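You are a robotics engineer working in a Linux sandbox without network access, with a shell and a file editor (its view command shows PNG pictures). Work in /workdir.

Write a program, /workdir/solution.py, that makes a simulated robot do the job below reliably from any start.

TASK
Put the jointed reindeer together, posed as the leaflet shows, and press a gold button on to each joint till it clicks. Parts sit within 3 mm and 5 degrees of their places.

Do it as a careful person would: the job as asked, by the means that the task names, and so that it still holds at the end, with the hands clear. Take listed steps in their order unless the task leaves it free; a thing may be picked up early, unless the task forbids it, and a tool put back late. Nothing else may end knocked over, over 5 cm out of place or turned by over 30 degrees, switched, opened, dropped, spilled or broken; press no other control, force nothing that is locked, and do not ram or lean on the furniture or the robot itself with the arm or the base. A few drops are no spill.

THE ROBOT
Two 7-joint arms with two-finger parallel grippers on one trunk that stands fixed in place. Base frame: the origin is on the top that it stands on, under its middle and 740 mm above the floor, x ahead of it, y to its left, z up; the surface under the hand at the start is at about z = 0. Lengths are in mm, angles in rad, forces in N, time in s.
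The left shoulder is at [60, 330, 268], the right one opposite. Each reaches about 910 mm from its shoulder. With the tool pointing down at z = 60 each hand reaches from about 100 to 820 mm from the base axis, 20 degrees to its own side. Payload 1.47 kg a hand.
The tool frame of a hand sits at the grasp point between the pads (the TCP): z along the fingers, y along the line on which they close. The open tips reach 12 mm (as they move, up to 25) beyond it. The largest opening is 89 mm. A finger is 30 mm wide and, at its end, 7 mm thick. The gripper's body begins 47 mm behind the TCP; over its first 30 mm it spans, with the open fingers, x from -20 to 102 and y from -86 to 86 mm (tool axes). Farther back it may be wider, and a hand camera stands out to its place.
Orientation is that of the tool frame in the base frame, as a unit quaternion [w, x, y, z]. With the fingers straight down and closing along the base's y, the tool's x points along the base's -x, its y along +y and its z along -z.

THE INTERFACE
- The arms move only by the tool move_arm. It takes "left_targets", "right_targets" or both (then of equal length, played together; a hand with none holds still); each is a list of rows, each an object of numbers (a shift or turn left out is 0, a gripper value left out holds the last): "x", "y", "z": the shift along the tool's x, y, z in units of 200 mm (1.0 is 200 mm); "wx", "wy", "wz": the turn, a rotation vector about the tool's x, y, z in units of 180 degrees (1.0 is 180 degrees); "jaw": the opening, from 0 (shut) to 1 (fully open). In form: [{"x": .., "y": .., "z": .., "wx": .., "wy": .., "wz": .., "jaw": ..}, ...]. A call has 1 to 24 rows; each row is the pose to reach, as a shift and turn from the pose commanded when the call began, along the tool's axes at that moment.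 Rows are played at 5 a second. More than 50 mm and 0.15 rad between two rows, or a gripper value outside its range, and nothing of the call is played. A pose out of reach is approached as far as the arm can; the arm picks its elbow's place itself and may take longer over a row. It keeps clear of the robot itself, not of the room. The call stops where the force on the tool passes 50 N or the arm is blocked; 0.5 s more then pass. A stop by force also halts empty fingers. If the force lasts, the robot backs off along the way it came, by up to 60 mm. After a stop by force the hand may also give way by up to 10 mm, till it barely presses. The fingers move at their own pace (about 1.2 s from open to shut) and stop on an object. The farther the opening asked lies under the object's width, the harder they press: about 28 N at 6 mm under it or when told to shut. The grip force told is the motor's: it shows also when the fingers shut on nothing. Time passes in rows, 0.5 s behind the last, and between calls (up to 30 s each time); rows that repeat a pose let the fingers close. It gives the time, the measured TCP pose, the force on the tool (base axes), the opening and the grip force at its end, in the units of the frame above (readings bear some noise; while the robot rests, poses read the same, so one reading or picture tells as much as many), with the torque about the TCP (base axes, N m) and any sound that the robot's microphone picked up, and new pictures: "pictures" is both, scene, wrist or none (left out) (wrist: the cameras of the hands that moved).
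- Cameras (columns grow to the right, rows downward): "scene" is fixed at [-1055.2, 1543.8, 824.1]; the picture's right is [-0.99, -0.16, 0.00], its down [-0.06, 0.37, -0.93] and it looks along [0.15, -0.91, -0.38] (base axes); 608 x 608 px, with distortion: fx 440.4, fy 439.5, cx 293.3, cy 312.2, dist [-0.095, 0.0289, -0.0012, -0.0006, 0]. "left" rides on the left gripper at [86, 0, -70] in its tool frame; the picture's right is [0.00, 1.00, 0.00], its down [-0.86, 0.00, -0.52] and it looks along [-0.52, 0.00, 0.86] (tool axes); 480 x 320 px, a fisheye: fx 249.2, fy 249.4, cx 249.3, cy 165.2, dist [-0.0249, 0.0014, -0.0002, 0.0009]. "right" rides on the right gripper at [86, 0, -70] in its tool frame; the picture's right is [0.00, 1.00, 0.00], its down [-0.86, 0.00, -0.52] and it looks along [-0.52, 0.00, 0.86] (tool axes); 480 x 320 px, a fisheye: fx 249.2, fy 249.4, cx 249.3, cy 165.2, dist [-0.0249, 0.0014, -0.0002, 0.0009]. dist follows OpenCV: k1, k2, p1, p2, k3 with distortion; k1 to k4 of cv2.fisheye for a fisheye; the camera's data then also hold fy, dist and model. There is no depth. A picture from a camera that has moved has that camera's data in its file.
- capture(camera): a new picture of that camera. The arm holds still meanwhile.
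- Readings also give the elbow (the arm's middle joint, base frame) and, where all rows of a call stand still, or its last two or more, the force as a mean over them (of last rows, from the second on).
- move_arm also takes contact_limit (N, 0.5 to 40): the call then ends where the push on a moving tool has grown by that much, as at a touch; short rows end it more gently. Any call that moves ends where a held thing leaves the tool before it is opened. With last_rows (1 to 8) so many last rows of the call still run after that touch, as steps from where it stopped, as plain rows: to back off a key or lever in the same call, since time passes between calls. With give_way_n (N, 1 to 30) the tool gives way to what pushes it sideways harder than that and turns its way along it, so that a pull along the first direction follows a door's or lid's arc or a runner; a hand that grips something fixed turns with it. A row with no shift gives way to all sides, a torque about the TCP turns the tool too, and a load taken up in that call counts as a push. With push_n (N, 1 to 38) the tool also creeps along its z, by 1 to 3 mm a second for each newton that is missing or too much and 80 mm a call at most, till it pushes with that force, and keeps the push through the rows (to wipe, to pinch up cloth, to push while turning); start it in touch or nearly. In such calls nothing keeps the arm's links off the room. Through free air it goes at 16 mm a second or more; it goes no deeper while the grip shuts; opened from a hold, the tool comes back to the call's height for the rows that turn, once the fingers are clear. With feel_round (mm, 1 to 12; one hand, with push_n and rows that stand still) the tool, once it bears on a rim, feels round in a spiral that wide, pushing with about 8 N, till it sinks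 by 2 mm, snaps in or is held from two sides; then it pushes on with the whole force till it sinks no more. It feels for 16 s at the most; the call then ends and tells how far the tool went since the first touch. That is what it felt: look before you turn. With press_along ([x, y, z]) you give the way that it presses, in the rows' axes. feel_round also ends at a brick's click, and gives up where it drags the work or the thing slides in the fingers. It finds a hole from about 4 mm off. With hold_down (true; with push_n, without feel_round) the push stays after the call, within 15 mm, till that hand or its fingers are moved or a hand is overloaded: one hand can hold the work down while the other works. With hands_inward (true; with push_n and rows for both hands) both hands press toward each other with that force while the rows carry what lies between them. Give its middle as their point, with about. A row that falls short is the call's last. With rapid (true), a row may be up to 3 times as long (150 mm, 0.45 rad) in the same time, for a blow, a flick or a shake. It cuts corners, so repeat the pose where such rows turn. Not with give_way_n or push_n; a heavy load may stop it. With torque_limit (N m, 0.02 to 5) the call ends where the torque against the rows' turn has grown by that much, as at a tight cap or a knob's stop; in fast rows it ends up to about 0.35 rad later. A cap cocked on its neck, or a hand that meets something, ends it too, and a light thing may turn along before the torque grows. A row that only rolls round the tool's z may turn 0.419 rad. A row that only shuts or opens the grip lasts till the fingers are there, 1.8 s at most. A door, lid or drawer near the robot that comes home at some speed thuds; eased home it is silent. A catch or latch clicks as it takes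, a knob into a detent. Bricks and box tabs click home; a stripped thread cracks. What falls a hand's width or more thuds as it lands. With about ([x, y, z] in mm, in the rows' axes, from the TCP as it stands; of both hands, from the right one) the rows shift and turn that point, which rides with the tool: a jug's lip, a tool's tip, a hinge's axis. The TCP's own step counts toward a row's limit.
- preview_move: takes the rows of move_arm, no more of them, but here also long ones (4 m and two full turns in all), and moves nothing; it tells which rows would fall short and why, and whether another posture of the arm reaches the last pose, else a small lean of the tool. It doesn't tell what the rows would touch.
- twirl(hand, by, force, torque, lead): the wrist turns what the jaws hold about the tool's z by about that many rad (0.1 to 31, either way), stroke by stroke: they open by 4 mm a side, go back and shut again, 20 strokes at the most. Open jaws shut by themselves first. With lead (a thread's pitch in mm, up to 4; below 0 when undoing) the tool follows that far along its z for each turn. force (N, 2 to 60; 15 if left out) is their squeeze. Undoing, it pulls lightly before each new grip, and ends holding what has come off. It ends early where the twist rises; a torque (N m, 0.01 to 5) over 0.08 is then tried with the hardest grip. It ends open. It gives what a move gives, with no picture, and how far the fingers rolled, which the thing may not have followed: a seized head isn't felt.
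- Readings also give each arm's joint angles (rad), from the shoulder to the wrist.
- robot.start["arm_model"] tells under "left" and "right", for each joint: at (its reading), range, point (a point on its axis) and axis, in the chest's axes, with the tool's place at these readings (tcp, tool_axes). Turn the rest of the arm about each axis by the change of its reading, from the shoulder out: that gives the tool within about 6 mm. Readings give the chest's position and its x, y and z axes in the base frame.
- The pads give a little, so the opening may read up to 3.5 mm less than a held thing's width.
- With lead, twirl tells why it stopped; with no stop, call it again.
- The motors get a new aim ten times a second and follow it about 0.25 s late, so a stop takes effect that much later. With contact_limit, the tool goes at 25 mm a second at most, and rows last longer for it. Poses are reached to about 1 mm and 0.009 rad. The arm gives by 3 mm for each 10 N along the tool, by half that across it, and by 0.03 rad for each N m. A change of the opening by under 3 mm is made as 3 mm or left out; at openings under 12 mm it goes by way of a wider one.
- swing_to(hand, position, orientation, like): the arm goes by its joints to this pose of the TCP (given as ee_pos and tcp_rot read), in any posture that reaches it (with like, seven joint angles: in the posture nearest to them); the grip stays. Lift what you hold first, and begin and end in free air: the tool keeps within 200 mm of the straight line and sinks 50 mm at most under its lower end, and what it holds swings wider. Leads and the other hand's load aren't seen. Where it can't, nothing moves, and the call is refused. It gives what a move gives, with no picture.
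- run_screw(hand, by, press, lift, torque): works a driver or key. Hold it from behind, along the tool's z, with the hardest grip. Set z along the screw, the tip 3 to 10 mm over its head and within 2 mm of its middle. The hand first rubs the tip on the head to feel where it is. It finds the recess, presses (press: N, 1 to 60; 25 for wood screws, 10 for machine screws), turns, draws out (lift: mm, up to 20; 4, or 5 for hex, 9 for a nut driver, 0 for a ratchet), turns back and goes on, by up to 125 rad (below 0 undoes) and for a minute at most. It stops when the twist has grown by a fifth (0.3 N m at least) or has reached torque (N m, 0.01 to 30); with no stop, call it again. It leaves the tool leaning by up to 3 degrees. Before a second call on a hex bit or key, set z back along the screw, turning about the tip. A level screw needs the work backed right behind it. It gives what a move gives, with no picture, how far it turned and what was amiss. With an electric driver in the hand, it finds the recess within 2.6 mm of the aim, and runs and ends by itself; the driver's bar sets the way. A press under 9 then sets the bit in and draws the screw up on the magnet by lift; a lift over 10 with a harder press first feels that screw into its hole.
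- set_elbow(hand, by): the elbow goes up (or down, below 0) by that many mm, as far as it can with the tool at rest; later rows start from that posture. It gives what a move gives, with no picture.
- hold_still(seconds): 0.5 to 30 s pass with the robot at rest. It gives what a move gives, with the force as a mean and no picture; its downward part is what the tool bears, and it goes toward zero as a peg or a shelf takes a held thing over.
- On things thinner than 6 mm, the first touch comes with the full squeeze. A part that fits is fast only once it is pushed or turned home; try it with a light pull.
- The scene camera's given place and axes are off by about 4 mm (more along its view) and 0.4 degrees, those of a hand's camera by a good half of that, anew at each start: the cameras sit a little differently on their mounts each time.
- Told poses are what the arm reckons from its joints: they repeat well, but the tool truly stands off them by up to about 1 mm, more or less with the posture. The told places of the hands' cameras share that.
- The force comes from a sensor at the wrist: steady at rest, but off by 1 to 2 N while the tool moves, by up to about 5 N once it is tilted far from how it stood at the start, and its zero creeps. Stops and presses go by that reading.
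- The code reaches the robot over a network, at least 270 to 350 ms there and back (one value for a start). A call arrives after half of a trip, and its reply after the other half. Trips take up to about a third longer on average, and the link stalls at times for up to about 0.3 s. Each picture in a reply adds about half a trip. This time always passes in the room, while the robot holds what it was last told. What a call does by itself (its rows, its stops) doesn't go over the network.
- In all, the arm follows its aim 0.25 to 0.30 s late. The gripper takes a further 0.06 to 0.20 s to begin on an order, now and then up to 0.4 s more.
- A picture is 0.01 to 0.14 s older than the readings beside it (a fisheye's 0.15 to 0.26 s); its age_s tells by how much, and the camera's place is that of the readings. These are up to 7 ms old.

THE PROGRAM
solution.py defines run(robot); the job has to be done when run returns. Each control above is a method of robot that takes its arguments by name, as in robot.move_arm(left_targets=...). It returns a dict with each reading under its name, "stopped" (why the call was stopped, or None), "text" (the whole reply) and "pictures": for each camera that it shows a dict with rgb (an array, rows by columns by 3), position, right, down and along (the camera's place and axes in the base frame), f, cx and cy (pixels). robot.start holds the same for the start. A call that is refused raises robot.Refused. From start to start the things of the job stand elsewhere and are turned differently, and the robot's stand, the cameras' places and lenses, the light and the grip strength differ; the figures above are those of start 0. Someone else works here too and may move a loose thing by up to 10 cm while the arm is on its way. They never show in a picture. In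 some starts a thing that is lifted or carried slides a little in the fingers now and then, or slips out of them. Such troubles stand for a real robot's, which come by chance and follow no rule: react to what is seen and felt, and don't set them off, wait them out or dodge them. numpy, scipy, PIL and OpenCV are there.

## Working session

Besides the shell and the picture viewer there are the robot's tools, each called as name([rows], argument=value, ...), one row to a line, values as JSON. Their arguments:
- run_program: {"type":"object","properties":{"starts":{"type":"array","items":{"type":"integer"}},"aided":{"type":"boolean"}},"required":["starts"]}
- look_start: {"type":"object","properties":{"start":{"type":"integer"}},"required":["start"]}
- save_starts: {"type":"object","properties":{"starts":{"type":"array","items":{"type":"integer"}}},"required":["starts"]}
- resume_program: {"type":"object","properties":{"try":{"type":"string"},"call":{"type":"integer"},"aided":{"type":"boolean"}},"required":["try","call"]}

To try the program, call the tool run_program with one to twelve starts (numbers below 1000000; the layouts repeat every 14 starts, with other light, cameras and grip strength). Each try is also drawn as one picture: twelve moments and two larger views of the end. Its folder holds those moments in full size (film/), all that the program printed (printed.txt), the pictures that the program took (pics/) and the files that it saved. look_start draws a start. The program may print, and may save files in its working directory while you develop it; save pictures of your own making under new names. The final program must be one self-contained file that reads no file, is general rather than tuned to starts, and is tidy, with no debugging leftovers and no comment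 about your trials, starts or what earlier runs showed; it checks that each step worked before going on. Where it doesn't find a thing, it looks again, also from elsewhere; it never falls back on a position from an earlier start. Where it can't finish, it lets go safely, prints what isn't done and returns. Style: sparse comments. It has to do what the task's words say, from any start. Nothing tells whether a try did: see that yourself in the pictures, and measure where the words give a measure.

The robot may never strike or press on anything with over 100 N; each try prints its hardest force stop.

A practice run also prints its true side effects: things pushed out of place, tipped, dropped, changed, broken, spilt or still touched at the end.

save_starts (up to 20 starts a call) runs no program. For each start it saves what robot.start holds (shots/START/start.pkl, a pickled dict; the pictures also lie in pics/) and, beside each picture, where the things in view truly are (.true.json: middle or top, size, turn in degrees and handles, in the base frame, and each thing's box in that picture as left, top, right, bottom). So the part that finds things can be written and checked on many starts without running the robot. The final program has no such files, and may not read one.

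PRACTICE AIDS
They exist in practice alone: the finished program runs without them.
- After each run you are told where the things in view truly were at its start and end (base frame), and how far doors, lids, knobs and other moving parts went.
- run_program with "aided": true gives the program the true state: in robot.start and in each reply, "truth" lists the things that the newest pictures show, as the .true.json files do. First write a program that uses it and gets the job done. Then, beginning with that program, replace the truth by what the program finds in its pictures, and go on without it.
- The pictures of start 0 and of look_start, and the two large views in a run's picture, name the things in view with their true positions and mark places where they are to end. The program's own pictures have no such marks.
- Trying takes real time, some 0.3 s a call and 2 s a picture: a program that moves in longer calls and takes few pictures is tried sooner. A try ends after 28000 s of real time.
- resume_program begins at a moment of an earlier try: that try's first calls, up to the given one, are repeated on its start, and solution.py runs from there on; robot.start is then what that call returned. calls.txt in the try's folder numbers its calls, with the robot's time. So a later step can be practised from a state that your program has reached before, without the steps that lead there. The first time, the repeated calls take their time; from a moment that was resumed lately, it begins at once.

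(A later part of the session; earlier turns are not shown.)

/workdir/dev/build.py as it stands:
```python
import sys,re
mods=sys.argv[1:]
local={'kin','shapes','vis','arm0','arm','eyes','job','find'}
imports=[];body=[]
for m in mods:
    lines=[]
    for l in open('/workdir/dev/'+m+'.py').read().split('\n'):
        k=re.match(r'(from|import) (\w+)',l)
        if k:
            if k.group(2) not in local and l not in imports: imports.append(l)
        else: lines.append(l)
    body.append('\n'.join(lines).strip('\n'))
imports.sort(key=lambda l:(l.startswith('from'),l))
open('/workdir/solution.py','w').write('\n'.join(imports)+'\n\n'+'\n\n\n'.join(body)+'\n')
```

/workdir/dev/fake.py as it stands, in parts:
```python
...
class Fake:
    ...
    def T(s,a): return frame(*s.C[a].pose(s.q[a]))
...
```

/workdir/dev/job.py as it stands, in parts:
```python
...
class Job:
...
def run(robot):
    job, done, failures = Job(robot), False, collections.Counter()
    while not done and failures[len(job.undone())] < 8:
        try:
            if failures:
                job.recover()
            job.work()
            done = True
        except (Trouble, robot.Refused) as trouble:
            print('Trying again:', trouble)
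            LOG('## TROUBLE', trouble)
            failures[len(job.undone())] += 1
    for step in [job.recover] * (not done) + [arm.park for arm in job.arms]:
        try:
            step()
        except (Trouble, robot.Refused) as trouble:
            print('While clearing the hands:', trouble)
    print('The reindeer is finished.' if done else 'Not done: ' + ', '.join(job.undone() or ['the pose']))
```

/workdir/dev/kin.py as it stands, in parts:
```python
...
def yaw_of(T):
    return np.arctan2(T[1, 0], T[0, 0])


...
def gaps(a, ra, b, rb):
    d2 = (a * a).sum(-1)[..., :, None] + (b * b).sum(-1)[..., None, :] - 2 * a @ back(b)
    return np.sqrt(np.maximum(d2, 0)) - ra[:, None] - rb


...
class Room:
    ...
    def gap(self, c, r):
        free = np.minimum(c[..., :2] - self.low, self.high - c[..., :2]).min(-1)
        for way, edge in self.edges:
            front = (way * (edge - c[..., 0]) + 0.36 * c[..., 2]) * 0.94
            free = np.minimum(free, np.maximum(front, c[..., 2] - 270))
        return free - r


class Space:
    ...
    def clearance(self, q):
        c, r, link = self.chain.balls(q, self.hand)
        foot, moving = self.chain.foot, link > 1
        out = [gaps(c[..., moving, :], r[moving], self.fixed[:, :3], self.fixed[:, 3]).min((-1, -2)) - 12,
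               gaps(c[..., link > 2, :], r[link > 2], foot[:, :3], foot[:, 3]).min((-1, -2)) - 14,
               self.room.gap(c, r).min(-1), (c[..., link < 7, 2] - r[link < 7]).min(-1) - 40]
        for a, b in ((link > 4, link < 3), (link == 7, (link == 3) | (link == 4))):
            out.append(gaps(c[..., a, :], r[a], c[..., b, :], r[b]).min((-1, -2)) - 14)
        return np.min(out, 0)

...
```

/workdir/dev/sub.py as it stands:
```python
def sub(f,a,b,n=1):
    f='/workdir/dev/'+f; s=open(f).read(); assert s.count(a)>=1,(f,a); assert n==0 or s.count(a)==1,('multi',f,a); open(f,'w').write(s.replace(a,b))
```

```bash
cd /workdir/dev; python3 - <<'EOF'
from sub import sub
sub('kin.py',"""        foot, moving = self.chain.foot, link > 1
        out = [gaps(c[..., moving, :], r[moving], self.fixed[:, :3], self.fixed[:, 3]).min((-1, -2)) - 12,
               gaps(c[..., link > 2, :], r[link > 2], foot[:, :3], foot[:, 3]).min((-1, -2)) - 14,
               self.room.gap(c, r).min(-1), (c[..., link < 7, 2] - r[link < 7]).min(-1) - 40]
        for a, b in ((link > 4, link < 3), (link == 7, (link == 3) | (link == 4))):
            out.append(gaps(c[..., a, :], r[a], c[..., b, :], r[b]).min((-1, -2)) - 14)
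""","""        padded = r + np.minimum(0.4 * r, 13)
        out = [self.room.gap(c, r).min(-1), (c[..., link < 7, 2] - r[link < 7]).min(-1) - 40]
        for a, balls in ((link > 1, self.fixed), (link > 2, self.chain.foot)):
            out.append(gaps(c[..., a, :], padded[a], balls[:, :3], balls[:, 3]).min((-1, -2)))
        for a, b in ((link > 4, link < 3), (link == 7, (link == 3) | (link == 4))):
            out.append(gaps(c[..., a, :], padded[a], c[..., b, :], r[b]).min((-1, -2)))
""")
sub('job.py',"""    job, done, failures = Job(robot)""","""    LOG(WATCH(robot))
    job, done, failures = Job(robot)""")
EOF
cat > dbg0.py <<'EOF'
import pickle
import time
np.set_printoptions(suppress=True, precision=2, linewidth=250, legacy='1.25')
LOGF = open('log.txt', 'w')
CALLS = [0]
T0 = time.process_time()
def LOG(*a):
    print('%4.0f %4d' % (time.process_time() - T0, CALLS[0]), *a, file=LOGF, flush=True)
def EXTRA(d):
    return ' / '.join(l for l in d['text'].split('\n') if not l.startswith(('left_','right_','chest','head pan','truth')) and 'allow a turn' not in l)[:400]
def PR(T): return '%s yaw %.1f tilt %s'%(T[:3,3].round(2),np.degrees(yaw_of(T)),np.degrees(T[2,:2]).round(1))
def WATCH(robot):
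    out = open('truth.txt', 'w')
    def wrapped(f):
        def g(**k):
            d = f(**k)
            CALLS[0] += 1
            for t in d.get('truth', []) if isinstance(d, dict) else []:
                print(CALLS[0], t['name'], t.get('centre'), t.get('yaw'), t.get('size'), file=out, flush=True)
            return d
        return g
    for n in ('move_arm', 'swing_to', 'capture'):
        try: setattr(robot, n, wrapped(getattr(robot, n)))
        except Exception as e: return e
EOF
python3 build.py kin shapes vis arm dbg0 job; (python3 sim.py 4 5 6 8 9 11 12 13 > /tmp/a.txt 2>&1 &); sleep 20
```

```text
(no output)
```

run_program(starts=[10,3], aided=true)

```text
start 10: the program ran to its end; ended at 774 s after 576 calls; force stops 0; side effects: none; picture: runs/013_start10/film.png
truly, at the start (base frame, mm): reindeer body middle [192.0, -23.0, 7.0], turned -91.0 degrees; reindeer hind leg middle [305.0, 335.0, 14.0], turned -109.0 degrees; reindeer hind leg middle [267.0, 228.0, 14.0], turned -109.0 degrees; reindeer foreleg middle [285.0, 281.0, 14.0], turned -109.0 degrees; reindeer foreleg middle [247.0, 174.0, 14.0], turned -109.0 degrees; reindeer tail middle [204.0, -204.0, 14.0], turned -85.0 degrees; reindeer head middle [228.0, -298.0, 14.0], turned -85.0 degrees; snap button middle [32.0, -131.0, 5.0], turned -70.0 degrees; snap button middle [164.0, 278.0, 5.0], turned -112.0 degrees; snap button middle [47.0, -176.0, 5.0], turned -73.0 degrees; snap button middle [140.0, 242.0, 5.0], turned -115.0 degrees; snap button middle [75.0, -222.0, 5.0], turned -99.0 degrees; snap button middle [27.0, 210.0, 5.0], turned -115.0 degrees; leaflet middle [506.0, -10.0, 131.0], turned -90.0 degrees; ribbed rest middle [221.0, -258.0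, 6.0], turned 5.0 degrees; ribbed rest middle [276.0, 255.0, 6.0], turned -19.0 degrees
truly, at the end (base frame, mm): reindeer body middle [191.0, -24.0, 7.0], turned -91.0 degrees; reindeer hind leg middle [140.0, 50.0, 5.0], turned -115.0 degrees; reindeer hind leg middle [133.0, 0.0, 5.0], turned -91.0 degrees; reindeer foreleg middle [135.0, -98.0, 5.0], turned -68.0 degrees; reindeer foreleg middle [130.0, -47.0, 5.0], turned -92.0 degrees; reindeer tail middle [222.0, 54.0, 6.0], turned -43.0 degrees; reindeer head middle [242.0, -119.0, 5.0], turned -102.0 degrees; snap button middle [32.0, -131.0, 5.0], turned -70.0 degrees; snap button middle [164.0, 278.0, 5.0], turned -112.0 degrees; snap button middle [208.0, -86.0, 13.0], turned -13.0 degrees; snap button middle [140.0, 242.0, 5.0], turned -115.0 degrees; snap button middle [211.0, 40.0, 13.0], turned -38.0 degrees; snap button middle [27.0, 210.0, 5.0], turned -115.0 degrees; ribbed rest middle [276.0, 255.0, 6.0], turned -19.0 degrees; ribbed rest middle [221.0, -258.0, 6.0], turned 5.0 degrees; leaflet middle [506.0, -10.0, 131.0], turned -90.0 degrees
Trying again: no way there for the left arm
Trying again: no way there for the left arm
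Trying again: no way there for the left arm
Trying again: no way there for the left arm
Trying again: no way there for the left arm
Trying again: no way there for the left arm
Trying again: no way there for the left arm
Trying again: no way there for the left arm
Not done: button on the hind leg, button on the hind leg, button on the foreleg, button on the foreleg

start 3: the program ran to its end; ended at 262 s after 257 calls; force stops 0; side effects: rd hind1 is still touched; picture: runs/013_start3/film.png
truly, at the start (base frame, mm): reindeer body middle [192.0, -386.0, 7.0], turned -108.0 degrees; reindeer hind leg middle [140.0, -57.0, 14.0], turned -73.0 degrees; reindeer hind leg middle [173.0, -166.0, 14.0], turned -73.0 degrees; reindeer foreleg middle [156.0, -113.0, 14.0], turned -73.0 degrees; reindeer foreleg middle [190.0, -222.0, 14.0], turned -73.0 degrees; reindeer tail middle [209.0, -583.0, 14.0], turned -69.0 degrees; reindeer head middle [258.0, -668.0, 14.0], turned -69.0 degrees; snap button middle [96.0, -607.0, 5.0], turned -118.0 degrees; snap button middle [-3.0, -226.0, 5.0], turned -112.0 degrees; snap button middle [105.0, -661.0, 5.0], turned -124.0 degrees; snap button middle [-7.0, -132.0, 5.0], turned -104.0 degrees; snap button middle [9.0, -523.0, 5.0], turned -127.0 degrees; snap button middle [8.0, -88.0, 5.0], turned -98.0 degrees; ribbed rest middle [240.0, -631.0, 6.0], turned 21.0 degrees; leaflet middle [513.0, -429.0, 131.0], turned -93.0 degrees; ribbed rest middle [164.0, -139.0, 6.0], turned 17.0 degrees
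truly, at the end (base frame, mm): reindeer body middle [272.0, -400.0, 7.0], turned -108.0 degrees; reindeer hind leg middle [140.0, -57.0, 14.0], turned -73.0 degrees; reindeer hind leg middle [334.0, -43.0, 127.0], turned -44.0 degrees; reindeer foreleg middle [156.0, -113.0, 14.0], turned -73.0 degrees; reindeer foreleg middle [190.0, -222.0, 14.0], turned -73.0 degrees; reindeer tail middle [209.0, -583.0, 14.0], turned -69.0 degrees; reindeer head middle [258.0, -668.0, 14.0], turned -69.0 degrees; ribbed rest middle [164.0, -139.0, 6.0], turned 17.0 degrees; gift tag bundle middle [237.0, 375.0, 11.0], turned -86.0 degrees; red mailer right lid wing middle [253.0, 494.0, 1.0], turned to 0.0 degrees (shut 90.0, open 0.0); red mailer right back ear middle [172.0, 483.0, 1.0], turned to 0.0 degrees (shut 90.0, open 0.0); red mailer right inner wall middle [95.0, 425.0, 1.0], turned to 0.0 degrees (shut 90.0, open 0.0); red mailer right wall top middle [95.0, 452.0, 1.0], turned to 0.0 degrees (shut 90.0, open 0.0); red mailer right outer wall middle [95.0, 479.0, 1.0], turned to -0.0 degrees (shut 90.0, open 0.0); leaflet middle [513.0, -429.0, 131.0], turned -93.0 degrees; red mailer tuck flap middle [325.0, 590.0, 1.0], turned to -0.0 degrees (shut 90.0, open 0.0)
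truly, parts that move: red mailer right lid wing turns from 90 (shut) to 0 (open) degrees: 0 at the start, 0 to 0 on the way, 0 at the end; red mailer right back ear turns from 90 (shut) to 0 (open) degrees: 0 at the start, 0 to 0 on the way, 0 at the end; red mailer right inner wall turns from 90 (shut) to 0 (open) degrees: 0 at the start, 0 to 0 on the way, 0 at the end; red mailer right wall top turns from 90 (shut) to 0 (open) degrees: 0 at the start, 0 to 0 on the way, 0 at the end; red mailer right outer wall turns from 90 (shut) to 0 (open) degrees: -0 at the start, -0 to -0 on the way, -0 at the end; red mailer tuck flap turns from 90 (shut) to 0 (open) degrees: -0 at the start, -0 to -0 on the way, -0 at the end
Trying again: the hind leg does not go on to its peg
Trying again: no way there for the right arm
Trying again: no way there for the right arm
Trying again: no way there for the right arm
Trying again: no way there for the right arm
Trying again: no way there for the right arm
Trying again: no way there for the right arm
Trying again: no way there for the right arm
While clearing the hands: no way there for the right arm
While clearing the hands: no way there for the right arm
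Not done: hind leg, hind leg, foreleg, foreleg, tail, head, button on the hind leg, button on the hind leg, button on the foreleg, button on the foreleg, button on the tail, button on the head
```

```bash
cat /tmp/a.txt | uniq -c; cd /workdir/runs; grep "##\|REFUSED\|NOROUTE" 013_start10/log.txt | cut -c1-150 | head -190
```

```text
      1 --- seed 4
      8 Trying again: out of reach
      1 Not done: button on the hind leg, button on the hind leg, button on the foreleg, button on the foreleg, button on the head
      1     calls 325 snaps 2 cpu 79
      1 --- seed 5
      8 Trying again: the button is not where it was
      1 Not done: button on the foreleg
      1     calls 600 snaps 10 cpu 212
      1 --- seed 6
      8 Trying again: the button is not where it was
      1 Not done: button on the hind leg, button on the hind leg, button on the foreleg, button on the foreleg, button on the tail, button on the head
      1     calls 358 snaps 0 cpu 65
      1 --- seed 8
      1 Trying again: the button is not where it was
      1 The reindeer is finished.
      1     calls 469 snaps 12 cpu 126
      1 --- seed 9
      4 Trying again: the button is not where it was
      1 The reindeer is finished.
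      1     calls 536 snaps 12 cpu 97
   8   21 ## mat [ -36. -412.] [384. 448.] [4.634172386413023, 5.000157635765834] 0.3330687297080451
  12   21 ## leads body [array([195., -27.])]
  15   21 ## leads head [array([ 228., -293.])]
  19   21 ## leads tail [array([ 206., -205.]), array([ 180., -189.]), array([220., 213.]), array([ 187., -236.]), array([258., 319.]), array([ 271., 
  22   21 ## leads hind leg [array([308., 337.]), array([270., 229.])]
  25   21 ## leads foreleg [array([248., 174.]), array([286., 282.])]
  26   21 ## leads button [array([  72., -220.]), array([  43., -174.]), array([  29., -129.]), array([ 25., 212.]), array([162., 280.]), array([138.,
  27   25 ## found body 0.96 [192.26 -26.6    4.  ] yaw -91.0 tilt [0. 0.]
  27   25 ## body [192.26 -26.6    4.  ] yaw -91.0 tilt [0. 0.] 1.0
  27   38 ## cal left [ 0.75 -0.33  1.14] [1.45 1.54 0.39] 0.999227202472952 [-1.0, 3.1, 1.0]
  28   51 ## cal right [-1.53  1.47 -0.01] [-4.1  -1.73  0.67] 0.9969207082371054 [2.1, 0.0, -2.1]
  30   51 ## room 0.0 0.0 0.0 2.7681856767993187 18.0 [292.31 243.62 136.22] stay [2.77]
  31   54 ## found hind leg 0.93 [341.38 320.75  16.  ] yaw -109.0 tilt [0. 0.]
  32   60 ## pick hind leg [-0.37 -0.6  -0.  ] yaw -0.5 tilt [-0. -0.] 0.99 [ -2.3  -37.    21.57] yaw -106.0 tilt [0. 0.]
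  32   66 ## held [ 0.31  0.25 -0.  ] yaw -1.5 tilt [-0. -0.] 1.0
  32   70 ## held [ 0.06  0.03 -0.  ] yaw -0.0 tilt [-0. -0.] 0.99
  32   70 ## body [189.97 -23.42   4.  ] yaw -91.4 tilt [0. 0.] 1.0
  32   73 ## thread 0 0 -0.10120168387125261 [ 0.3  -0.07]
  32   76 ## body [189.94 -23.7    4.  ] yaw -91.6 tilt [0. 0.] 1.0
  32   76 ## measure 0 [0.46 0.48 0.14] yaw 0.2 tilt [0.2 2.6] 0.93
  33   80 ## found hind leg 0.91 [303.52 213.79  16.  ] yaw -109.3 tilt [0. 0.]
  33   84 ## pick hind leg [-0.08 -0.31 -0.  ] yaw 0.0 tilt [0. 0.] 0.98 [ -2.3  -37.    21.57] yaw 74.0 tilt [0. 0.]
  33   90 ## held [ 1.93  2.34 -0.  ] yaw -3.7 tilt [0. 0.] 0.94
  33   93 ## held [-0.32  0.14 -0.  ] yaw 0.3 tilt [0. 0.] 0.98
  33   93 ## body [190.62 -23.47   4.  ] yaw -91.2 tilt [ 0. -0.] 1.0
  33   96 ## thread 0 0 9.097554725913891 [-0.38 -0.76]
  33   98 ## held [-0.02  0.06 -0.  ] yaw 0.0 tilt [0. 0.] 0.98
  33   98 ## body [190.49 -23.42   4.  ] yaw -91.2 tilt [ 0. -0.] 1.0
  33  101 ## thread 0 0 7.896411637839126 [ 0.98 -0.36]
  34  103 ## held [-0.01  0.02 -0.  ] yaw 0.1 tilt [0. 0.] 0.99
  34  103 ## body [189.63 -23.4    4.  ] yaw -90.9 tilt [ 0. -0.] 1.0
  34  106 ## thread 1.2 0 0.10149858192524164 [ 0.24 -0.12]
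  34  109 ## body [189.46 -23.07   4.  ] yaw -90.8 tilt [ 0. -0.] 0.96
  34  109 ## measure 1 [-0.09  0.1  -0.01] yaw 0.4 tilt [0.4 3. ] 0.97
  34  113 ## found foreleg 0.91 [284.25 160.55  16.  ] yaw -109.2 tilt [-0.  0.]
  35  117 ## pick foreleg [ 0.08  0.09 -0.  ] yaw 0.0 tilt [0. 0.] 0.98 [  1.   -40.    21.59] yaw 91.5 tilt [0. 0.]
  35  123 ## held [-0.46  1.77 -0.  ] yaw 0.1 tilt [0. 0.] 0.98
  35  126 ## held [ 0.19  1.07 -0.  ] yaw -0.6 tilt [-0.  0.] 1.0
  35  126 ## body [189.58 -23.49   4.  ] yaw -90.9 tilt [ 0. -0.] 1.0
  35  129 ## thread 0 0 9.097974653520467 [0.24 0.03]
  35  131 ## held [-0.01 -0.44 -0.12] yaw 0.1 tilt [-0.2  0.7] 1.0
  35  131 ## body [189.6  -23.26   4.  ] yaw -90.8 tilt [ 0. -0.] 1.0
  35  134 ## thread 0 0 8.877578066679327 [-0.67 -0.53]
  35  136 ## held [-0.02  0.01 -0.  ] yaw 0.1 tilt [0. 0.] 1.0
  35  136 ## body [189.48 -23.39   4.  ] yaw -90.8 tilt [ 0. -0.] 1.0
  35  139 ## thread 1.2 0 -0.40754164778995516 [0.15 0.15]
  35  142 ## body [189.38 -23.4    4.  ] yaw -90.9 tilt [ 0. -0.] 0.97
  35  142 ## measure 2 [-0.13 -0.54  0.05] yaw 0.0 tilt [-0.2  2.8] 0.96
  36  146 ## found foreleg 0.89 [322.04 268.3   16.  ] yaw -109.1 tilt [-0.  0.]
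  36  150 ## pick foreleg [ 0.27  0.34 -0.  ] yaw -0.0 tilt [0. 0.] 0.98 [  1.   -40.    21.59] yaw 91.5 tilt [0. 0.]
  36  156 ## held [-0.4   1.44 -0.  ] yaw 0.2 tilt [-0.  0.] 0.99
  36  161 ## held [ 0.03  0.   -0.  ] yaw 0.0 tilt [-0.  0.] 1.0
  37  161 ## body [189.71 -23.46   4.  ] yaw -90.9 tilt [ 0. -0.] 1.0
  37  164 ## thread 0 0 -0.30306571213258593 [ 0.29 -0.09]
  37  167 ## body [188.89 -23.9    4.  ] yaw -91.4 tilt [ 0. -0.] 0.93
  37  167 ## measure 3 [-0.04 -0.6   0.04] yaw 0.6 tilt [-0.3  2.9] 0.97
  37  171 ## found tail 0.89 [ 186.16 -205.6    16.  ] yaw -84.9 tilt [-0.  0.]
  38  176 ## pick tail [-0.03 -0.12  0.  ] yaw -0.1 tilt [-0.  0.] 0.97 [-1.3  19.   21.57] yaw 94.4 tilt [0. 0.]
  38  182 ## held [0.18 1.44 0.  ] yaw 0.9 tilt [ 0. -0.] 0.94
  38  185 ## held [ 0.09 -0.12 -0.  ] yaw -0.0 tilt [ 0. -0.] 0.86
  38  185 ## body [188.34 -23.06   4.  ] yaw -91.6 tilt [ 0. -0.] 0.92
  38  188 ## thread 0 0 9.006798186835049 [ 0.17 -0.45]
  38  190 ## held [ 0.01 -0.05 -0.  ] yaw -0.1 tilt [ 0. -0.] 0.92
  38  190 ## body [188.49 -23.32   4.  ] yaw -91.7 tilt [ 0. -0.] 0.96
  38  193 ## thread 0 0 8.406781642805477 [ 0.35 -0.44]
  38  195 ## held [ 0.03  0.02 -0.  ] yaw -0.0 tilt [ 0. -0.] 0.88
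  38  195 ## body [188.45 -23.46   4.  ] yaw -91.7 tilt [ 0. -0.] 0.97
  38  198 ## thread 1.2 0 0.10202415964109335 [ 0.64 -0.17]
  38  201 ## body [188.59 -22.93   4.  ] yaw -91.5 tilt [ 0. -0.] 0.95
  38  201 ## measure 4 [ 0.04 -0.55  0.14] yaw -0.5 tilt [-0.5 -6.1] 0.89
  39  205 ## found head 0.92 [ 185.16 -276.3    16.  ] yaw -85.3 tilt [-0.  0.]
  40  215 ## pick head [ 0.38 -0.41 -0.  ] yaw 0.2 tilt [-0. -0.] 0.97 [ 8.   16.6  21.37] yaw 64.2 tilt [0. 0.]
  40  222 ## held [-0.29  0.08  0.  ] yaw 0.1 tilt [0. 0.] 0.97
  41  224 REFUSED right 36.0 [ 1.85 -0.73 -0.6   2.68  1.41 -0.6   0.83] [ 1.61 -0.51 -0.55  2.79  0.54  0.    1.36] 28.4
  41  224 REFUSED right 36.0 [ 1.85 -0.73 -0.6   2.68  1.41 -0.6   0.83] [ 1.54 -0.51 -0.45  2.78  0.62 -0.03  1.28] 28.4
  41  224 REFUSED right 36.0 [ 1.85 -0.73 -0.6   2.68  1.41 -0.6   0.83] [ 1.73 -0.55 -0.67  2.78  0.48 -0.01  1.38] 28.4
  41  228 ## held [1.18 2.84 1.98] yaw -0.5 tilt [-0.5 -2.3] 0.97
  41  228 ## body [188.61 -23.7    4.  ] yaw -91.4 tilt [ 0. -0.] 1.0
  41  231 ## thread 0 0 8.99439430272544 [-0.23  0.08]
  41  233 ## held [ 0.02  0.04 -0.  ] yaw 0.0 tilt [-0. -0.] 0.97
  41  233 ## body [188.56 -24.14   4.  ] yaw -91.1 tilt [ 0. -0.] 1.0
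  41  236 ## thread 0 0 8.194256345622083 [0.13 0.32]
  41  238 ## held [ 0.    0.01 -0.  ] yaw -0.0 tilt [-0. -0.] 0.97
  41  238 ## body [188.25 -24.34   4.  ] yaw -91.4 tilt [ 0. -0.] 1.0
  41  241 ## thread 1.2 0 1.8459036520611036 [0.22 0.37]
  41  244 ## body [188.28 -25.58   4.  ] yaw -91.6 tilt [ 0. -0.] 1.0
  41  244 ## measure 5 [0.71 0.58 0.19] yaw -0.2 tilt [-1.3 -1.9] 0.97
  42  251 ## found body 0.95 [189.18 -25.73   4.  ] yaw -91.8 tilt [-0.  0.]
  42  251 ## body [189.17 -25.72   4.  ] yaw -91.8 tilt [-0.  0.] 1.0
  42  251 ## measure 0 [ 0.16 -0.2  -0.01] yaw -0.5 tilt [-0.1  2.9] 0.97
  42  251 ## measure 1 [ 0.1   0.16 -0.01] yaw 0.6 tilt [0.1 3. ] 0.97
  42  251 ## measure 2 [-0.08 -0.25 -0.01] yaw 0.4 tilt [0.  3.4] 0.97
  42  251 ## measure 3 [ 0.14 -0.31  0.  ] yaw 0.7 tilt [-0.1  3.3] 0.96
  43  251 ## measure 4 [-0.17  0.49 -0.  ] yaw -0.2 tilt [-0.4 -4.3] 1.0
  43  251 ## measure 5 [0.26 0.32 0.  ] yaw 0.0 tilt [-1.3 -1.9] 0.98
  43  254 ## found button 0.95 [  75.4  -222.18    8.3 ] yaw 0.0 tilt [-0.  0.]
  46  262 ## pick button [-0.93 -0.05 -0.  ] yaw 0.0 tilt [-0. -0.] 1.0 [ 1.74  3.02 21.41] yaw 60.0 tilt [-23.4   0. ]
  47  277 ## found button 0.93 [ 115.08 -163.64    8.3 ] yaw 0.0 tilt [ 0. -0.]
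  47  281 ## pick button [ 0.39 -0.23 -0.  ] yaw 0.0 tilt [ 0. -0.] 0.97 [ 0.    0.   19.16] yaw -165.0 tilt [0. 0.]
  47  288 ## held [ 0.55 -0.08 -0.  ] yaw -0.0 tilt [-0. -0.] 0.78
  47  291 ## held [-0.02  0.03 -0.  ] yaw -0.0 tilt [0. 0.] 0.86
  47  291 ## body [188.7  -24.82   4.  ] yaw -92.0 tilt [-0. -0.] 0.99
  47  294 ## thread 0 0 0.9996551262243898 [ 0.12 -0.34]
  47  295 ## push [ 0.22 -0.54 -0.  ] [-1.6  2.6  7. ]  snap
  48  302 ## found body 0.95 [188.33 -24.79   4.  ] yaw -91.7 tilt [-0. -0.]
  48  302 ## body [188.33 -24.78   4.  ] yaw -91.7 tilt [-0. -0.] 1.0
  48  302 ## measure 0 [ 0.12 -0.24 -0.  ] yaw -0.7 tilt [-0.1  2.8] 0.98
  48  302 ## measure 1 [0.06 0.05 0.  ] yaw 0.4 tilt [-0.   2.9] 0.96
  48  302 ## measure 2 [ 0.04 -0.35 -0.01] yaw -0.1 tilt [0.2 3. ] 0.95
  48  302 ## measure 3 [ 0.22 -0.63  0.01] yaw 0.1 tilt [0.1 2.9] 0.94
  48  302 ## measure 4 [-0.01  0.12  0.01] yaw -0.5 tilt [-0.8 -0.1] 0.72
  48  302 ## measure 4 [0.02 0.12 0.01] yaw -0.4 tilt [-0.5 -0.2] 0.72
  48  302 ## measure 4 [-0.04  0.12  0.01] yaw -0.7 tilt [-1.1  0. ] 0.72
  48  302 ## measure 4 [0.06 0.11 0.01] yaw -0.2 tilt [-0.2 -0.4] 0.71
  48  302 ## measure 4 [-0.07  0.11  0.01] yaw -0.8 tilt [-1.4  0.1] 0.72
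  48  302 ## measure 4 [0.1  0.09 0.01] yaw 0.0 tilt [ 0.2 -0.5] 0.71
  48  302 ## measure 4 [-0.11  0.12  0.01] yaw -1.0 tilt [-1.8  0.3] 0.72
  48  302 ## measure 5 [0.55 0.48 0.02] yaw -0.7 tilt [-1.4 -2. ] 0.93
  49  305 ## found button 0.95 [  45.92 -175.89    8.3 ] yaw 0.0 tilt [0. 0.]
  50  315 ## pick button [ 0.75 -0.66 -0.  ] yaw 0.0 tilt [-0. -0.] 0.99 [ 0.    0.   19.16] yaw 60.0 tilt [0. 0.]
  50  322 ## held [-0.2   0.81 -0.  ] yaw -0.0 tilt [0. 0.] 0.97
  50  323 REFUSED right 36.0 [ 2.32 -0.37 -0.74  2.85  2.02 -0.35 -1.68] [ 2.12 -0.38 -0.76  2.86  1.17 -0.04 -1.34] 14.0
  51  329 ## held [ 0.07  0.42 -0.  ] yaw -0.0 tilt [0. 0.] 0.78
  51  329 ## body [188.87 -25.93   4.  ] yaw -91.4 tilt [-0. -0.] 1.0
  51  332 ## thread 0 0 1.3994171637524744 [-0.33  0.9 ]
  51  333 ## push [0.07 0.7  0.2 ] [-0.8 -0.8  6.4]  snap
  52  340 ## found body 0.95 [189.5  -25.47   4.  ] yaw -91.1 tilt [-0. -0.]
  52  340 ## body [189.49 -25.47   4.  ] yaw -91.1 tilt [-0. -0.] 1.0
  52  340 ## measure 0 [ 0.16 -0.25 -0.01] yaw -0.8 tilt [0.3 2.9] 0.97
  52  340 ## measure 1 [ 0.05  0.03 -0.  ] yaw 0.4 tilt [0.2 3.1] 0.99
  52  340 ## measure 2 [ 0.01 -0.38 -0.01] yaw -0.0 tilt [-0.1  3.2] 0.99
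  52  340 ## measure 3 [ 0.14 -0.69  0.  ] yaw 0.0 tilt [0.2 3.1] 0.96
  52  340 ## measure 4 [-0.01  0.09  0.01] yaw -0.4 tilt [-0.5 -0.7] 0.73
  52  340 ## measure 4 [0.02 0.09 0.01] yaw -0.3 tilt [-0.2 -0.8] 0.73
  52  340 ## measure 4 [-0.04  0.09  0.01] yaw -0.6 tilt [-0.8 -0.6] 0.72
  52  340 ## measure 4 [0.06 0.09 0.01] yaw -0.1 tilt [ 0.1 -0.9] 0.73
  52  340 ## measure 4 [-0.08  0.09  0.01] yaw -0.8 tilt [-1.1 -0.4] 0.73
  52  340 ## measure 4 [0.18 0.06 0.  ] yaw 2.0 tilt [ 2.2 -3. ] 0.57
  52  340 ## measure 4 [-0.12  0.09  0.01] yaw -1.0 tilt [-1.5 -0.2] 0.73
  52  340 ## measure 5 [0.37 0.33 0.02] yaw -0.5 tilt [-0.4 -0.9] 0.85
  54  345 ## found button 0.95 [  32.49 -131.75    8.3 ] yaw 0.0 tilt [0. 0.]
  55  351 REFUSED left 36.0 [ 0.9  -0.34 -0.04  2.35 -0.07  1.06  0.09] [ 1.54  0.32  0.06  2.16 -0.03  0.67  0.58] 26.8
  55  351 REFUSED left 36.0 [ 0.9  -0.34 -0.04  2.35 -0.07  1.06  0.09] [ 1.58  0.32  0.02  2.16 -0.01  0.67  0.31] 26.8
  55  351 REFUSED left 36.0 [ 0.9  -0.34 -0.04  2.35 -0.07  1.06  0.09] [ 1.28  0.34  0.34  2.16 -0.17  0.67  0.68] 26.8
  55  351 REFUSED left 36.0 [ 0.9  -0.34 -0.04  2.35 -0.07  1.06  0.09] [ 1.32  0.33  0.3   2.16 -0.15  0.67  0.41] 26.8
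  55  351 REFUSED left 52.0 [ 0.9  -0.34 -0.04  2.35 -0.07  1.06  0.09] [ 1.54  0.32  0.06  2.16 -0.03  0.67  0.58] 26.8
  55  351 REFUSED left 52.0 [ 0.9  -0.34 -0.04  2.35 -0.07  1.06  0.09] [ 1.58  0.32  0.02  2.16 -0.01  0.67  0.31] 26.8
  55  351 REFUSED left 52.0 [ 0.9  -0.34 -0.04  2.35 -0.07  1.06  0.09] [ 1.28  0.34  0.34  2.16 -0.17  0.67  0.68] 26.8
  55  351 REFUSED left 52.0 [ 0.9  -0.34 -0.04  2.35 -0.07  1.06  0.09] [ 1.32  0.33  0.3   2.16 -0.15  0.67  0.41] 26.8
  55  351 REFUSED left 22.0 [ 0.9  -0.34 -0.04  2.35 -0.07  1.06  0.09] [ 1.54  0.32  0.06  2.16 -0.03  0.67  0.58] 26.8
  55  351 REFUSED left 22.0 [ 0.9  -0.34 -0.04  2.35 -0.07  1.06  0.09] [ 1.58  0.32  0.02  2.16 -0.01  0.67  0.31] 26.8
  55  351 REFUSED left 22.0 [ 0.9  -0.34 -0.04  2.35 -0.07  1.06  0.09] [ 1.28  0.34  0.34  2.16 -0.17  0.67  0.68] 26.8
  55  351 REFUSED left 22.0 [ 0.9  -0.34 -0.04  2.35 -0.07  1.06  0.09] [ 1.32  0.33  0.3   2.16 -0.15  0.67  0.41] 26.8
  55  351 REFUSED left 36.0 [ 0.9  -0.34 -0.04  2.35 -0.07  1.06  0.09] [ 1.54  0.32  0.06  2.16 -0.03  0.67  0.58] 26.8
  55  351 REFUSED left 36.0 [ 0.9  -0.34 -0.04  2.35 -0.07  1.06  0.09] [ 1.58  0.32  0.02  2.16 -0.01  0.67  0.31] 26.8
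  55  351 REFUSED left 36.0 [ 0.9  -0.34 -0.04  2.35 -0.07  1.06  0.09] [ 1.28  0.34  0.34  2.16 -0.17  0.67  0.68] 26.8
  55  351 REFUSED left 36.0 [ 0.9  -0.34 -0.04  2.35 -0.07  1.06  0.09] [ 1.32  0.33  0.3   2.16 -0.15  0.67  0.41] 26.8
  55  351 ## TROUBLE no way there for the left arm
  56  354 ## found body 0.94 [188.75 -24.48   4.  ] yaw -91.5 tilt [-0.  0.]
  56  354 ## body [188.75 -24.48   4.  ] yaw -91.5 tilt [-0.  0.] 1.0
  56  354 ## measure 0 [ 0.12 -0.29 -0.  ] yaw -0.6 tilt [0.1 2.7] 0.96
  56  354 ## measure 1 [0.14 0.   0.  ] yaw 0.4 tilt [-0.2  2.9] 0.97
  56  354 ## measure 2 [ 0.02 -0.36 -0.01] yaw -0.0 tilt [0.  3.1] 0.98
  56  354 ## measure 3 [ 0.15 -0.63  0.01] yaw 0.1 tilt [0.2 3. ] 0.95
  56  354 ## measure 4 [-0.06  0.01  0.  ] yaw 0.8 tilt [-0.1 -4.3] 0.59
  56  354 ## measure 4 [ 0.01 -0.   -0.  ] yaw 1.8 tilt [ 0.6 -4.7] 0.62
  56  354 ## measure 4 [-0.13  0.04  0.  ] yaw -0.1 tilt [-0.8 -3.8] 0.59
  56  354 ## measure 4 [ 0.1  -0.01 -0.  ] yaw 3.0 tilt [ 1.5 -5.2] 0.62
  56  354 ## measure 4 [-0.29  0.05  0.01] yaw -3.5 tilt [-1.2 -3.6] 0.55
  56  354 ## measure 4 [ 0.3   0.01 -0.  ] yaw 7.6 tilt [ 2.4 -5.5] 0.45
  56  354 ## measure 4 [-0.04  0.    0.  ] yaw -22.7 tilt [-0.  -4.4] 0.25
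  56  354 ## measure 5 [0.3  0.39 0.02] yaw -0.5 tilt [-0.2 -0.8] 0.72
  56  354 ## measure 5 [0.32 0.37 0.02] yaw -0.5 tilt [-0.1 -0.9] 0.72
  56  354 ## measure 5 [0.29 0.4  0.02] yaw -0.6 tilt [-0.3 -0.7] 0.71
  56  354 ## measure 5 [0.2  0.22 0.01] yaw 9.6 tilt [ 0.3 -0.9] 0.22
  56  354 ## measure 5 [0.1  0.2  0.01] yaw -10.2 tilt [-0.1 -0.7] 0.18
  56  354 ## measure 5 [0.11 0.1  0.  ] yaw 17.8 tilt [-0.6 -1.5] 0.08
  56  354 ## measure 5 [0.07 0.13 0.  ] yaw -20.8 tilt [-0.7 -1.3] 0.12
  57  357 ## found body 0.94 [189.12 -24.59   4.  ] yaw -91.5 tilt [ 0. -0.]
  57  357 ## body [189.12 -24.58   4.  ] yaw -91.5 tilt [ 0. -0.] 1.0
  57  357 ## measure 0 [ 0.1  -0.26 -0.01] yaw -0.7 tilt [0.1 2.6] 0.96
  57  357 ## measure 1 [ 0.04  0.01 -0.  ] yaw 0.5 tilt [-0.1  2.9] 0.96
  57  357 ## measure 2 [-0.03 -0.36 -0.01] yaw 0.0 tilt [0. 3.] 0.93
  57  357 ## measure 3 [ 0.09 -0.61  0.01] yaw 0.0 tilt [0.3 2.9] 0.96
  57  357 ## measure 4 [-0.05  0.11  0.01] yaw -0.5 tilt [-0.6 -0.6] 0.68
  57  357 ## measure 4 [-0.02  0.11  0.01] yaw -0.3 tilt [-0.3 -0.7] 0.68
  57  357 ## measure 4 [-0.08  0.12  0.01] yaw -0.6 tilt [-0.9 -0.5] 0.68
  57  357 ## measure 4 [0.01 0.1  0.01] yaw -0.1 tilt [ 0.  -0.8] 0.69
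  57  357 ## measure 4 [-0.12  0.12  0.01] yaw -0.8 tilt [-1.3 -0.4] 0.68
  57  357 ## measure 4 [0.07 0.1  0.01] yaw 0.1 tilt [ 0.4 -0.8] 0.68
```

```bash
cd /workdir/runs; grep -v "  seen" 013_start3/log.txt | grep -A95 -m1 "## room" | cut -c1-210
```

```text
  29   39 ## room 80.0 -16.0 0.0 5.219477073916152 16.1245154965971 [674.17 166.41 402.86] stay [319.11]
  32   40 right move [ 247.9 -408.    62.4] err [-0.2  0.2 -0.2] f [0.4 0.4 0.4] w 17.5 clr 82 time: 94.7
  32   40 plans [(7.1, 62), (7.2, 61), (7.2, 60), (7.2, 63)]
  32   41 right swing [ 190. -450.   62.] [ 0.68 -0.5  -1.11  2.83  2.41 -0.69 -2.07] dq 0.06 clr 55 time: 96.3
  32   42 right move [ 189.8 -449.7   52.6] err [-0.4  0.2  0.4] f [ 0.2 -0.1  0.2] w 17.5 clr 55 time: 97.5
  32   43 ## body [ 191.33 -386.64    4.  ] yaw -108.6 tilt [ 0. -0.] 1.0
  32   44 right move [ 190.2 -450.4   42.6] err [ 0.1 -0.1  0.2] f [0.1 0.1 0.1] w 17.5 clr 55 time: 99.2
  32   45 right move [ 190.2 -450.4   30.6] err [-0.1  0.   0.2] f [ 0.1 -0.3 -0.2] w 17.5 clr 54 time: 101.0
  32   46 right move [ 190.2 -450.4   30.4] err [-0.1  0.1  0.4] f [ 0.  -0.2 -0.2] w 17.5 clr 54 time: 102.0
  32   47 right move [ 190.2 -450.4   30.4] err [-0.1  0.   0.3] f [ 0.2 -0.2 -0.2] w 4.8 clr 54 time: 103.9
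  32   48 right move [ 269.8 -465.7   31.1] err [-0.1  0.2 -0.3] f [0.  0.3 0.7] w 4.8 clr 68 time: 107.5
  32   49 right move [ 269.8 -465.7   31.1] err [-0.2  0.2 -0.3] f [-0.1  0.2  0.7] w 14.8 clr 69 time: 108.8
  32   50 right move [ 269.8 -465.7   53.1] err [-0.2 -0.2 -0. ] f [-0.3  0.1  0.3] w 14.8 clr 76 time: 110.2
  32   51 right move [ 269.8 -465.7   62. ] err [0.2 0.3 0.2] f [-0.4 -0.2  0.3] w 14.8 clr 79 time: 111.5
  32   51 plans [(3.7, 54), (3.7, 54), (4.0, 54), (4.0, 54)]
  32   52 right swing [ 272. -365.  134.] [ 1.37 -0.04 -0.84  2.61  2.53 -0.95 -0.58] dq 0.01 clr 87 time: 114.2
  32   53 right move [ 270.9 -365.   133.7] err [ 0.6 -0.1 -0.2] f [-0.4  0.5 -0.4] w 69.5 clr 79 time: 116.8
  33   54 ## found body 0.96 [ 270.36 -400.63    4.  ] yaw -108.0 tilt [ 0. -0.]
  33   54 ## body [ 270.36 -400.63    4.  ] yaw -108.0 tilt [ 0. -0.] 1.0
  36   54 ## room 0.0 0.0 0.0 0.0 16.1245154965971 [672.69 165.64 401.05] stay [0.]
  36   54 plans [(4.3, 36), (4.6, 68), (4.6, 68), (4.7, 36)]
  37   55 right swing [326. -95. 287.] [ 1.05 -0.25  0.09  2.23  2.51 -0.92 -1.01] dq 0.0 clr 111 time: 123.9
  37   56 right swing [422.  47. 343.] [ 1.14 -0.31 -0.17  2.4   1.45 -0.03 -1.75] dq 0.04 clr 61 time: 126.1
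  37   57 right swing [339.  19. 211.] [ 1.24 -0.31 -0.48  2.56  0.78  0.53 -2.16] dq 0.03 clr 72 time: 127.9
  37   58 right swing [ 209. -161.   94.] [ 1.34 -0.31 -0.78  2.72  0.1   1.1  -2.57] dq 0.04 clr 87 time: 129.7
  37   59 right move [ 209.4 -161.    93.7] err [ 0.1 -0.2 -0. ] f [0.  0.2 0.8] w 69.5 clr 87 time: 130.9
  37   60 ## found hind leg 0.91 [ 212.4  -155.48   16.  ] yaw -73.0 tilt [0. 0.]
  37   61 right move [ 209.4 -161.    93.7] err [ 0.1 -0.2 -0. ] f [0.1 0.  0.8] w 34.8 clr 87 time: 133.8
  37   61 plans [(9.0, 0), (9.0, 0), (9.1, 0), (9.2, 0)]
  37   62 right swing [286.  13. 127.] [ 1.91 -0.37 -1.01  2.72  1.27  0.21 -1.94] dq 0.03 clr 86 time: 136.2
  37   63 right swing [ 176. -164.   61.] [ 2.52 -0.44 -1.28  2.73  2.42 -0.67 -1.29] dq 0.03 clr 80 time: 138.4
  37   64 right move [ 176.3 -164.1   59.6] err [-0.4 -0.1 -0.2] f [ 0.4 -0.1  0.4] w 34.8 clr 81 time: 139.7
  37   65 ## pick hind leg [ 0.49 -0.03 -0.  ] yaw -0.1 tilt [0. 0.] 0.98 [ -2.3  -37.    21.57] yaw 74.0 tilt [0. 0.]
  37   66 right move [ 176.4 -164.5   49.6] err [-0.1 -0.4 -0.2] f [0.3 0.  0.6] w 34.8 clr 80 time: 141.2
  37   67 right move [ 176.4 -164.5   37.6] err [ 0.1 -0.1 -0.4] f [-0.4  0.2  0.1] w 34.8 clr 79 time: 143.0
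  37   68 right move [ 176.4 -164.5   37.9] err [ 0.1 -0.1 -0.7] f [-0.3  0.2  0.3] w 34.8 clr 79 time: 144.1
  37   69 right move [ 176.4 -164.5   37.9] err [-0.1 -0.3 -0.2] f [0.2 0.4 0.7] w 22.0 clr 80 time: 145.9
  37   70 right move [ 176.4 -164.5   59.9] err [ 0.8 -0.1  0.1] f [-0.1  0.4  0.1] w 22.0 clr 82 time: 147.3
  37   71    free [-0.06 -0.4  -0.26] yaw -0.1 tilt [-0.   0.2] 0.96
  37   71 ## held [ 1.55  0.26 -0.  ] yaw -3.7 tilt [0. 0.] 0.96
  38   71 plans [(3.1, 0), (3.3, 0), (3.6, 0), (3.9, 0)]
  38   72 right swing [ 247. -316.   62.] [ 1.61 -0.56 -1.2   2.81  2.31 -0.74 -1.08] dq 0.01 clr 66 time: 150.0
  38   73 right move [ 246.  -316.2   43.7] err [ 0.6 -0.6  0.6] f [-0.1  0.2  0.3] w 22.0 clr 65 time: 151.2
  38   74    free [-0.1  -0.51 -0.51] yaw -0.0 tilt [0.2 0.1] 0.98
  38   74 ## held [-0.09 -0.03 -0.  ] yaw -0.1 tilt [0. 0.] 0.97
  38   74 ## body [ 269.48 -401.08    4.  ] yaw -108.3 tilt [ 0. -0.] 0.99
  38   75 right move [ 245.5 -316.7   41.2] err [-0.2 -0.1  0.1] f [-0.2  0.1  0.3] w 22.0 clr 63 time: 153.0
  38   76 right move [ 245.6 -316.6   40.2] err [-0.5 -0.1 -0. ] f [-0.1  0.2  0.4] w 22.0 clr 63 time: 154.1
  38   77 right move [ 245.6 -316.6   30. ] err [-0.5 -0.2  8.3] f [-0.3 -0.2  0.1] w 22.0 clr 63 time: 155.6 / stopped in row 3 (right hand): the force on the tool changed by as much as was asked; the commande
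  38   77 ## thread 0 0 8.296724554352341 [-0.35 -0.1 ]
  38   78 right move [ 245.6 -316.6   42.3] err [-0.2 -0.1  0. ] f [0.  0.1 0.5] w 22.0 clr 63 time: 156.8
  38   79    free [-0.03 -0.28 -0.09] yaw -0.1 tilt [0.2 0.3] 0.98
  38   79 ## held [-0.05  0.01 -0.  ] yaw 0.2 tilt [0. 0.] 0.98
  38   79 ## body [ 269.62 -401.12    4.  ] yaw -108.3 tilt [ 0. -0.] 1.0
  38   80 right move [ 245.7 -316.7   41.2] err [-0.3  0.1 -0. ] f [0.1 0.2 0.1] w 22.0 clr 63 time: 158.6
  38   81 right move [ 246.  -316.7   40.2] err [-0.6 -0.1 -0. ] f [ 0.1 -0.2  0.1] w 22.0 clr 64 time: 159.6
  38   82 right move [ 246.  -316.7   30. ] err [0.4 0.4 8.9] f [-0.1  0.1  0.1] w 22.0 clr 64 time: 161.1 / stopped in row 3 (right hand): the force on the tool changed by as much as was asked; the commanded p
  38   82 ## thread 0 0 8.895222916365562 [0.66 0.35]
  38   83 right move [ 246.  -316.7   42.9] err [ 0.1  0.1 -0.1] f [0.1 0.2 0.2] w 22.0 clr 64 time: 162.3
  38   84    free [-0.07 -0.6  -0.06] yaw -0.2 tilt [0.4 1.1] 0.99
  38   84 ## held [-0.21 -0.48 -0.06] yaw 0.2 tilt [0.4 1.1] 0.99
  38   84 ## body [ 269.83 -401.01    4.  ] yaw -108.3 tilt [ 0. -0.] 1.0
  38   85 right move [ 247.2 -318.3   42. ] err [ 0.   0.1 -0.5] f [-0.1  0.1  0.3] w 22.0 clr 69 time: 164.2
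  38   86 right move [ 247.2 -318.3   41. ] err [0.  0.  0.5] f [0.1 0.2 0.3] w 22.0 clr 69 time: 165.2
  38   87 right move [ 247.2 -318.3   30.8] err [0.3 0.5 8.7] f [-0.4  0.5  1.3] w 22.0 clr 69 time: 166.7 / stopped in row 3 (right hand): the force on the tool changed by as much as was asked; the commanded p
  38   87 ## thread 1.2 0 8.720924441090073 [0.3  0.48]
  38   88 right move [ 247.2 -318.3   43.5] err [0.3 0.2 0.3] f [-0.1  0.2  0. ] w 22.0 clr 69 time: 167.9
  38   89    free [-0.07 -0.24 -0.06] yaw 0.0 tilt [-0.2  0.3] 0.98
  38   89 ## held [ 0.02  0.1  -0.  ] yaw 0.0 tilt [0. 0.] 0.97
  38   89 ## body [ 269.88 -400.98    4.  ] yaw -108.3 tilt [ 0. -0.] 1.0
  38   90 right move [ 245.8 -316.2   42. ] err [ 0.3 -0.2 -0.2] f [ 0.  -0.2  0.2] w 22.0 clr 68 time: 169.7
  38   91 right move [ 245.6 -316.1   41. ] err [-0.4 -0.3 -0.5] f [ 0.  -0.2  0.1] w 22.0 clr 67 time: 170.7
  38   92 right move [ 245.6 -316.1   30.8] err [ 0.3 -0.5  7.3] f [-0.3  0.   0.5] w 22.0 clr 68 time: 172.3 / stopped in row 4 (right hand): the force on the tool changed by as much as was asked; the commande
  38   92 ## thread -1.2 0 7.274798805658168 [ 0.12 -0.38]
  38   93 right move [ 245.6 -316.1   42.1] err [ 0.1 -0.2  0.9] f [-0.2 -0.1  0.1] w 22.0 clr 68 time: 173.6
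  38   94    free [-0.16 -0.46 -0.15] yaw -0.0 tilt [0.2 0.5] 0.98
  38   94 ## held [-0.04  0.11 -0.  ] yaw 0.2 tilt [0. 0.] 0.94
  38   94 ## body [ 270.06 -400.96    4.  ] yaw -108.5 tilt [ 0. -0.] 0.99
  38   95 right move [ 245.9 -317.7   42. ] err [0.1 0.2 0.5] f [-0.4  0.2  0.2] w 22.0 clr 68 time: 175.4
  38   96 right move [ 245.8 -317.9   41. ] err [0.3 0.5 0.6] f [-0.3  0.   0.4] w 22.0 clr 68 time: 176.4
  38   97 right move [ 245.8 -317.9   30.8] err [ 0.5 -0.3  7.7] f [-0.4  0.3  0.7] w 22.0 clr 68 time: 178.1 / stopped in row 4 (right hand): the force on the tool changed by as much as was asked; the commande
  38   97 ## thread 0 1.2 7.696759453570575 [ 0.43 -0.49]
  38   98 right move [ 245.8 -317.9   42.5] err [ 0.5 -0.2  0. ] f [ 0.  -0.3  0.4] w 22.0 clr 68 time: 179.3
  38   99    free [ 0.09 -0.19  0.56] yaw -0.3 tilt [0.1 1.3] 0.98
  38   99 ## held [-0.01 -0.16  0.56] yaw -0.1 tilt [0.1 1.3] 0.98
  38   99 ## body [ 270.22 -401.3     4.  ] yaw -108.6 tilt [ 0. -0.] 1.0
  38  100 right move [ 248.6 -317.1   42.3] err [-0.  -0.8  0.4] f [ 0.  -0.3  0.6] w 22.0 clr 74 time: 181.1
  38  101 right move [ 248.6 -316.5   41.3] err [-0.2 -0.4 -0.1] f [0.3 0.  0.7] w 22.0 clr 74 time: 182.1
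  38  102 right move [ 248.6 -316.5   31.1] err [ 0.1 -0.4  8.8] f [-0.2  0.   1. ] w 22.0 clr 74 time: 183.5 / stopped in row 3 (right hand): the force on the tool changed by as much as was asked; the commande
  38  102 ## thread 0 -1.2 8.796689003777878 [0.09 0.19]
  38  103 right move [ 248.6 -316.5   43.9] err [ 0.1 -0.1 -0. ] f [-0.2  0.1  0.1] w 22.0 clr 74 time: 184.8
  38  104    free [0.04 0.03 0.19] yaw -0.0 tilt [0.1 0.2] 0.92
  38  104 ## held [-0.02  0.06 -0.  ] yaw 0.0 tilt [0. 0.] 0.93
  38  104 ## body [ 270.09 -401.46    4.01] yaw -108.6 tilt [ 0. -0.] 0.99
  38  105 right move [ 249.  -319.8   42.2] err [ 0.2  0.  -0.5] f [-0.1  0.   0.2] w 22.0 clr 75 time: 186.6
  38  106 right move [ 248.8 -319.9   41.2] err [ 0.5  0.4 -0.5] f [-0.2  0.2  0.2] w 22.0 clr 75 time: 187.7
```

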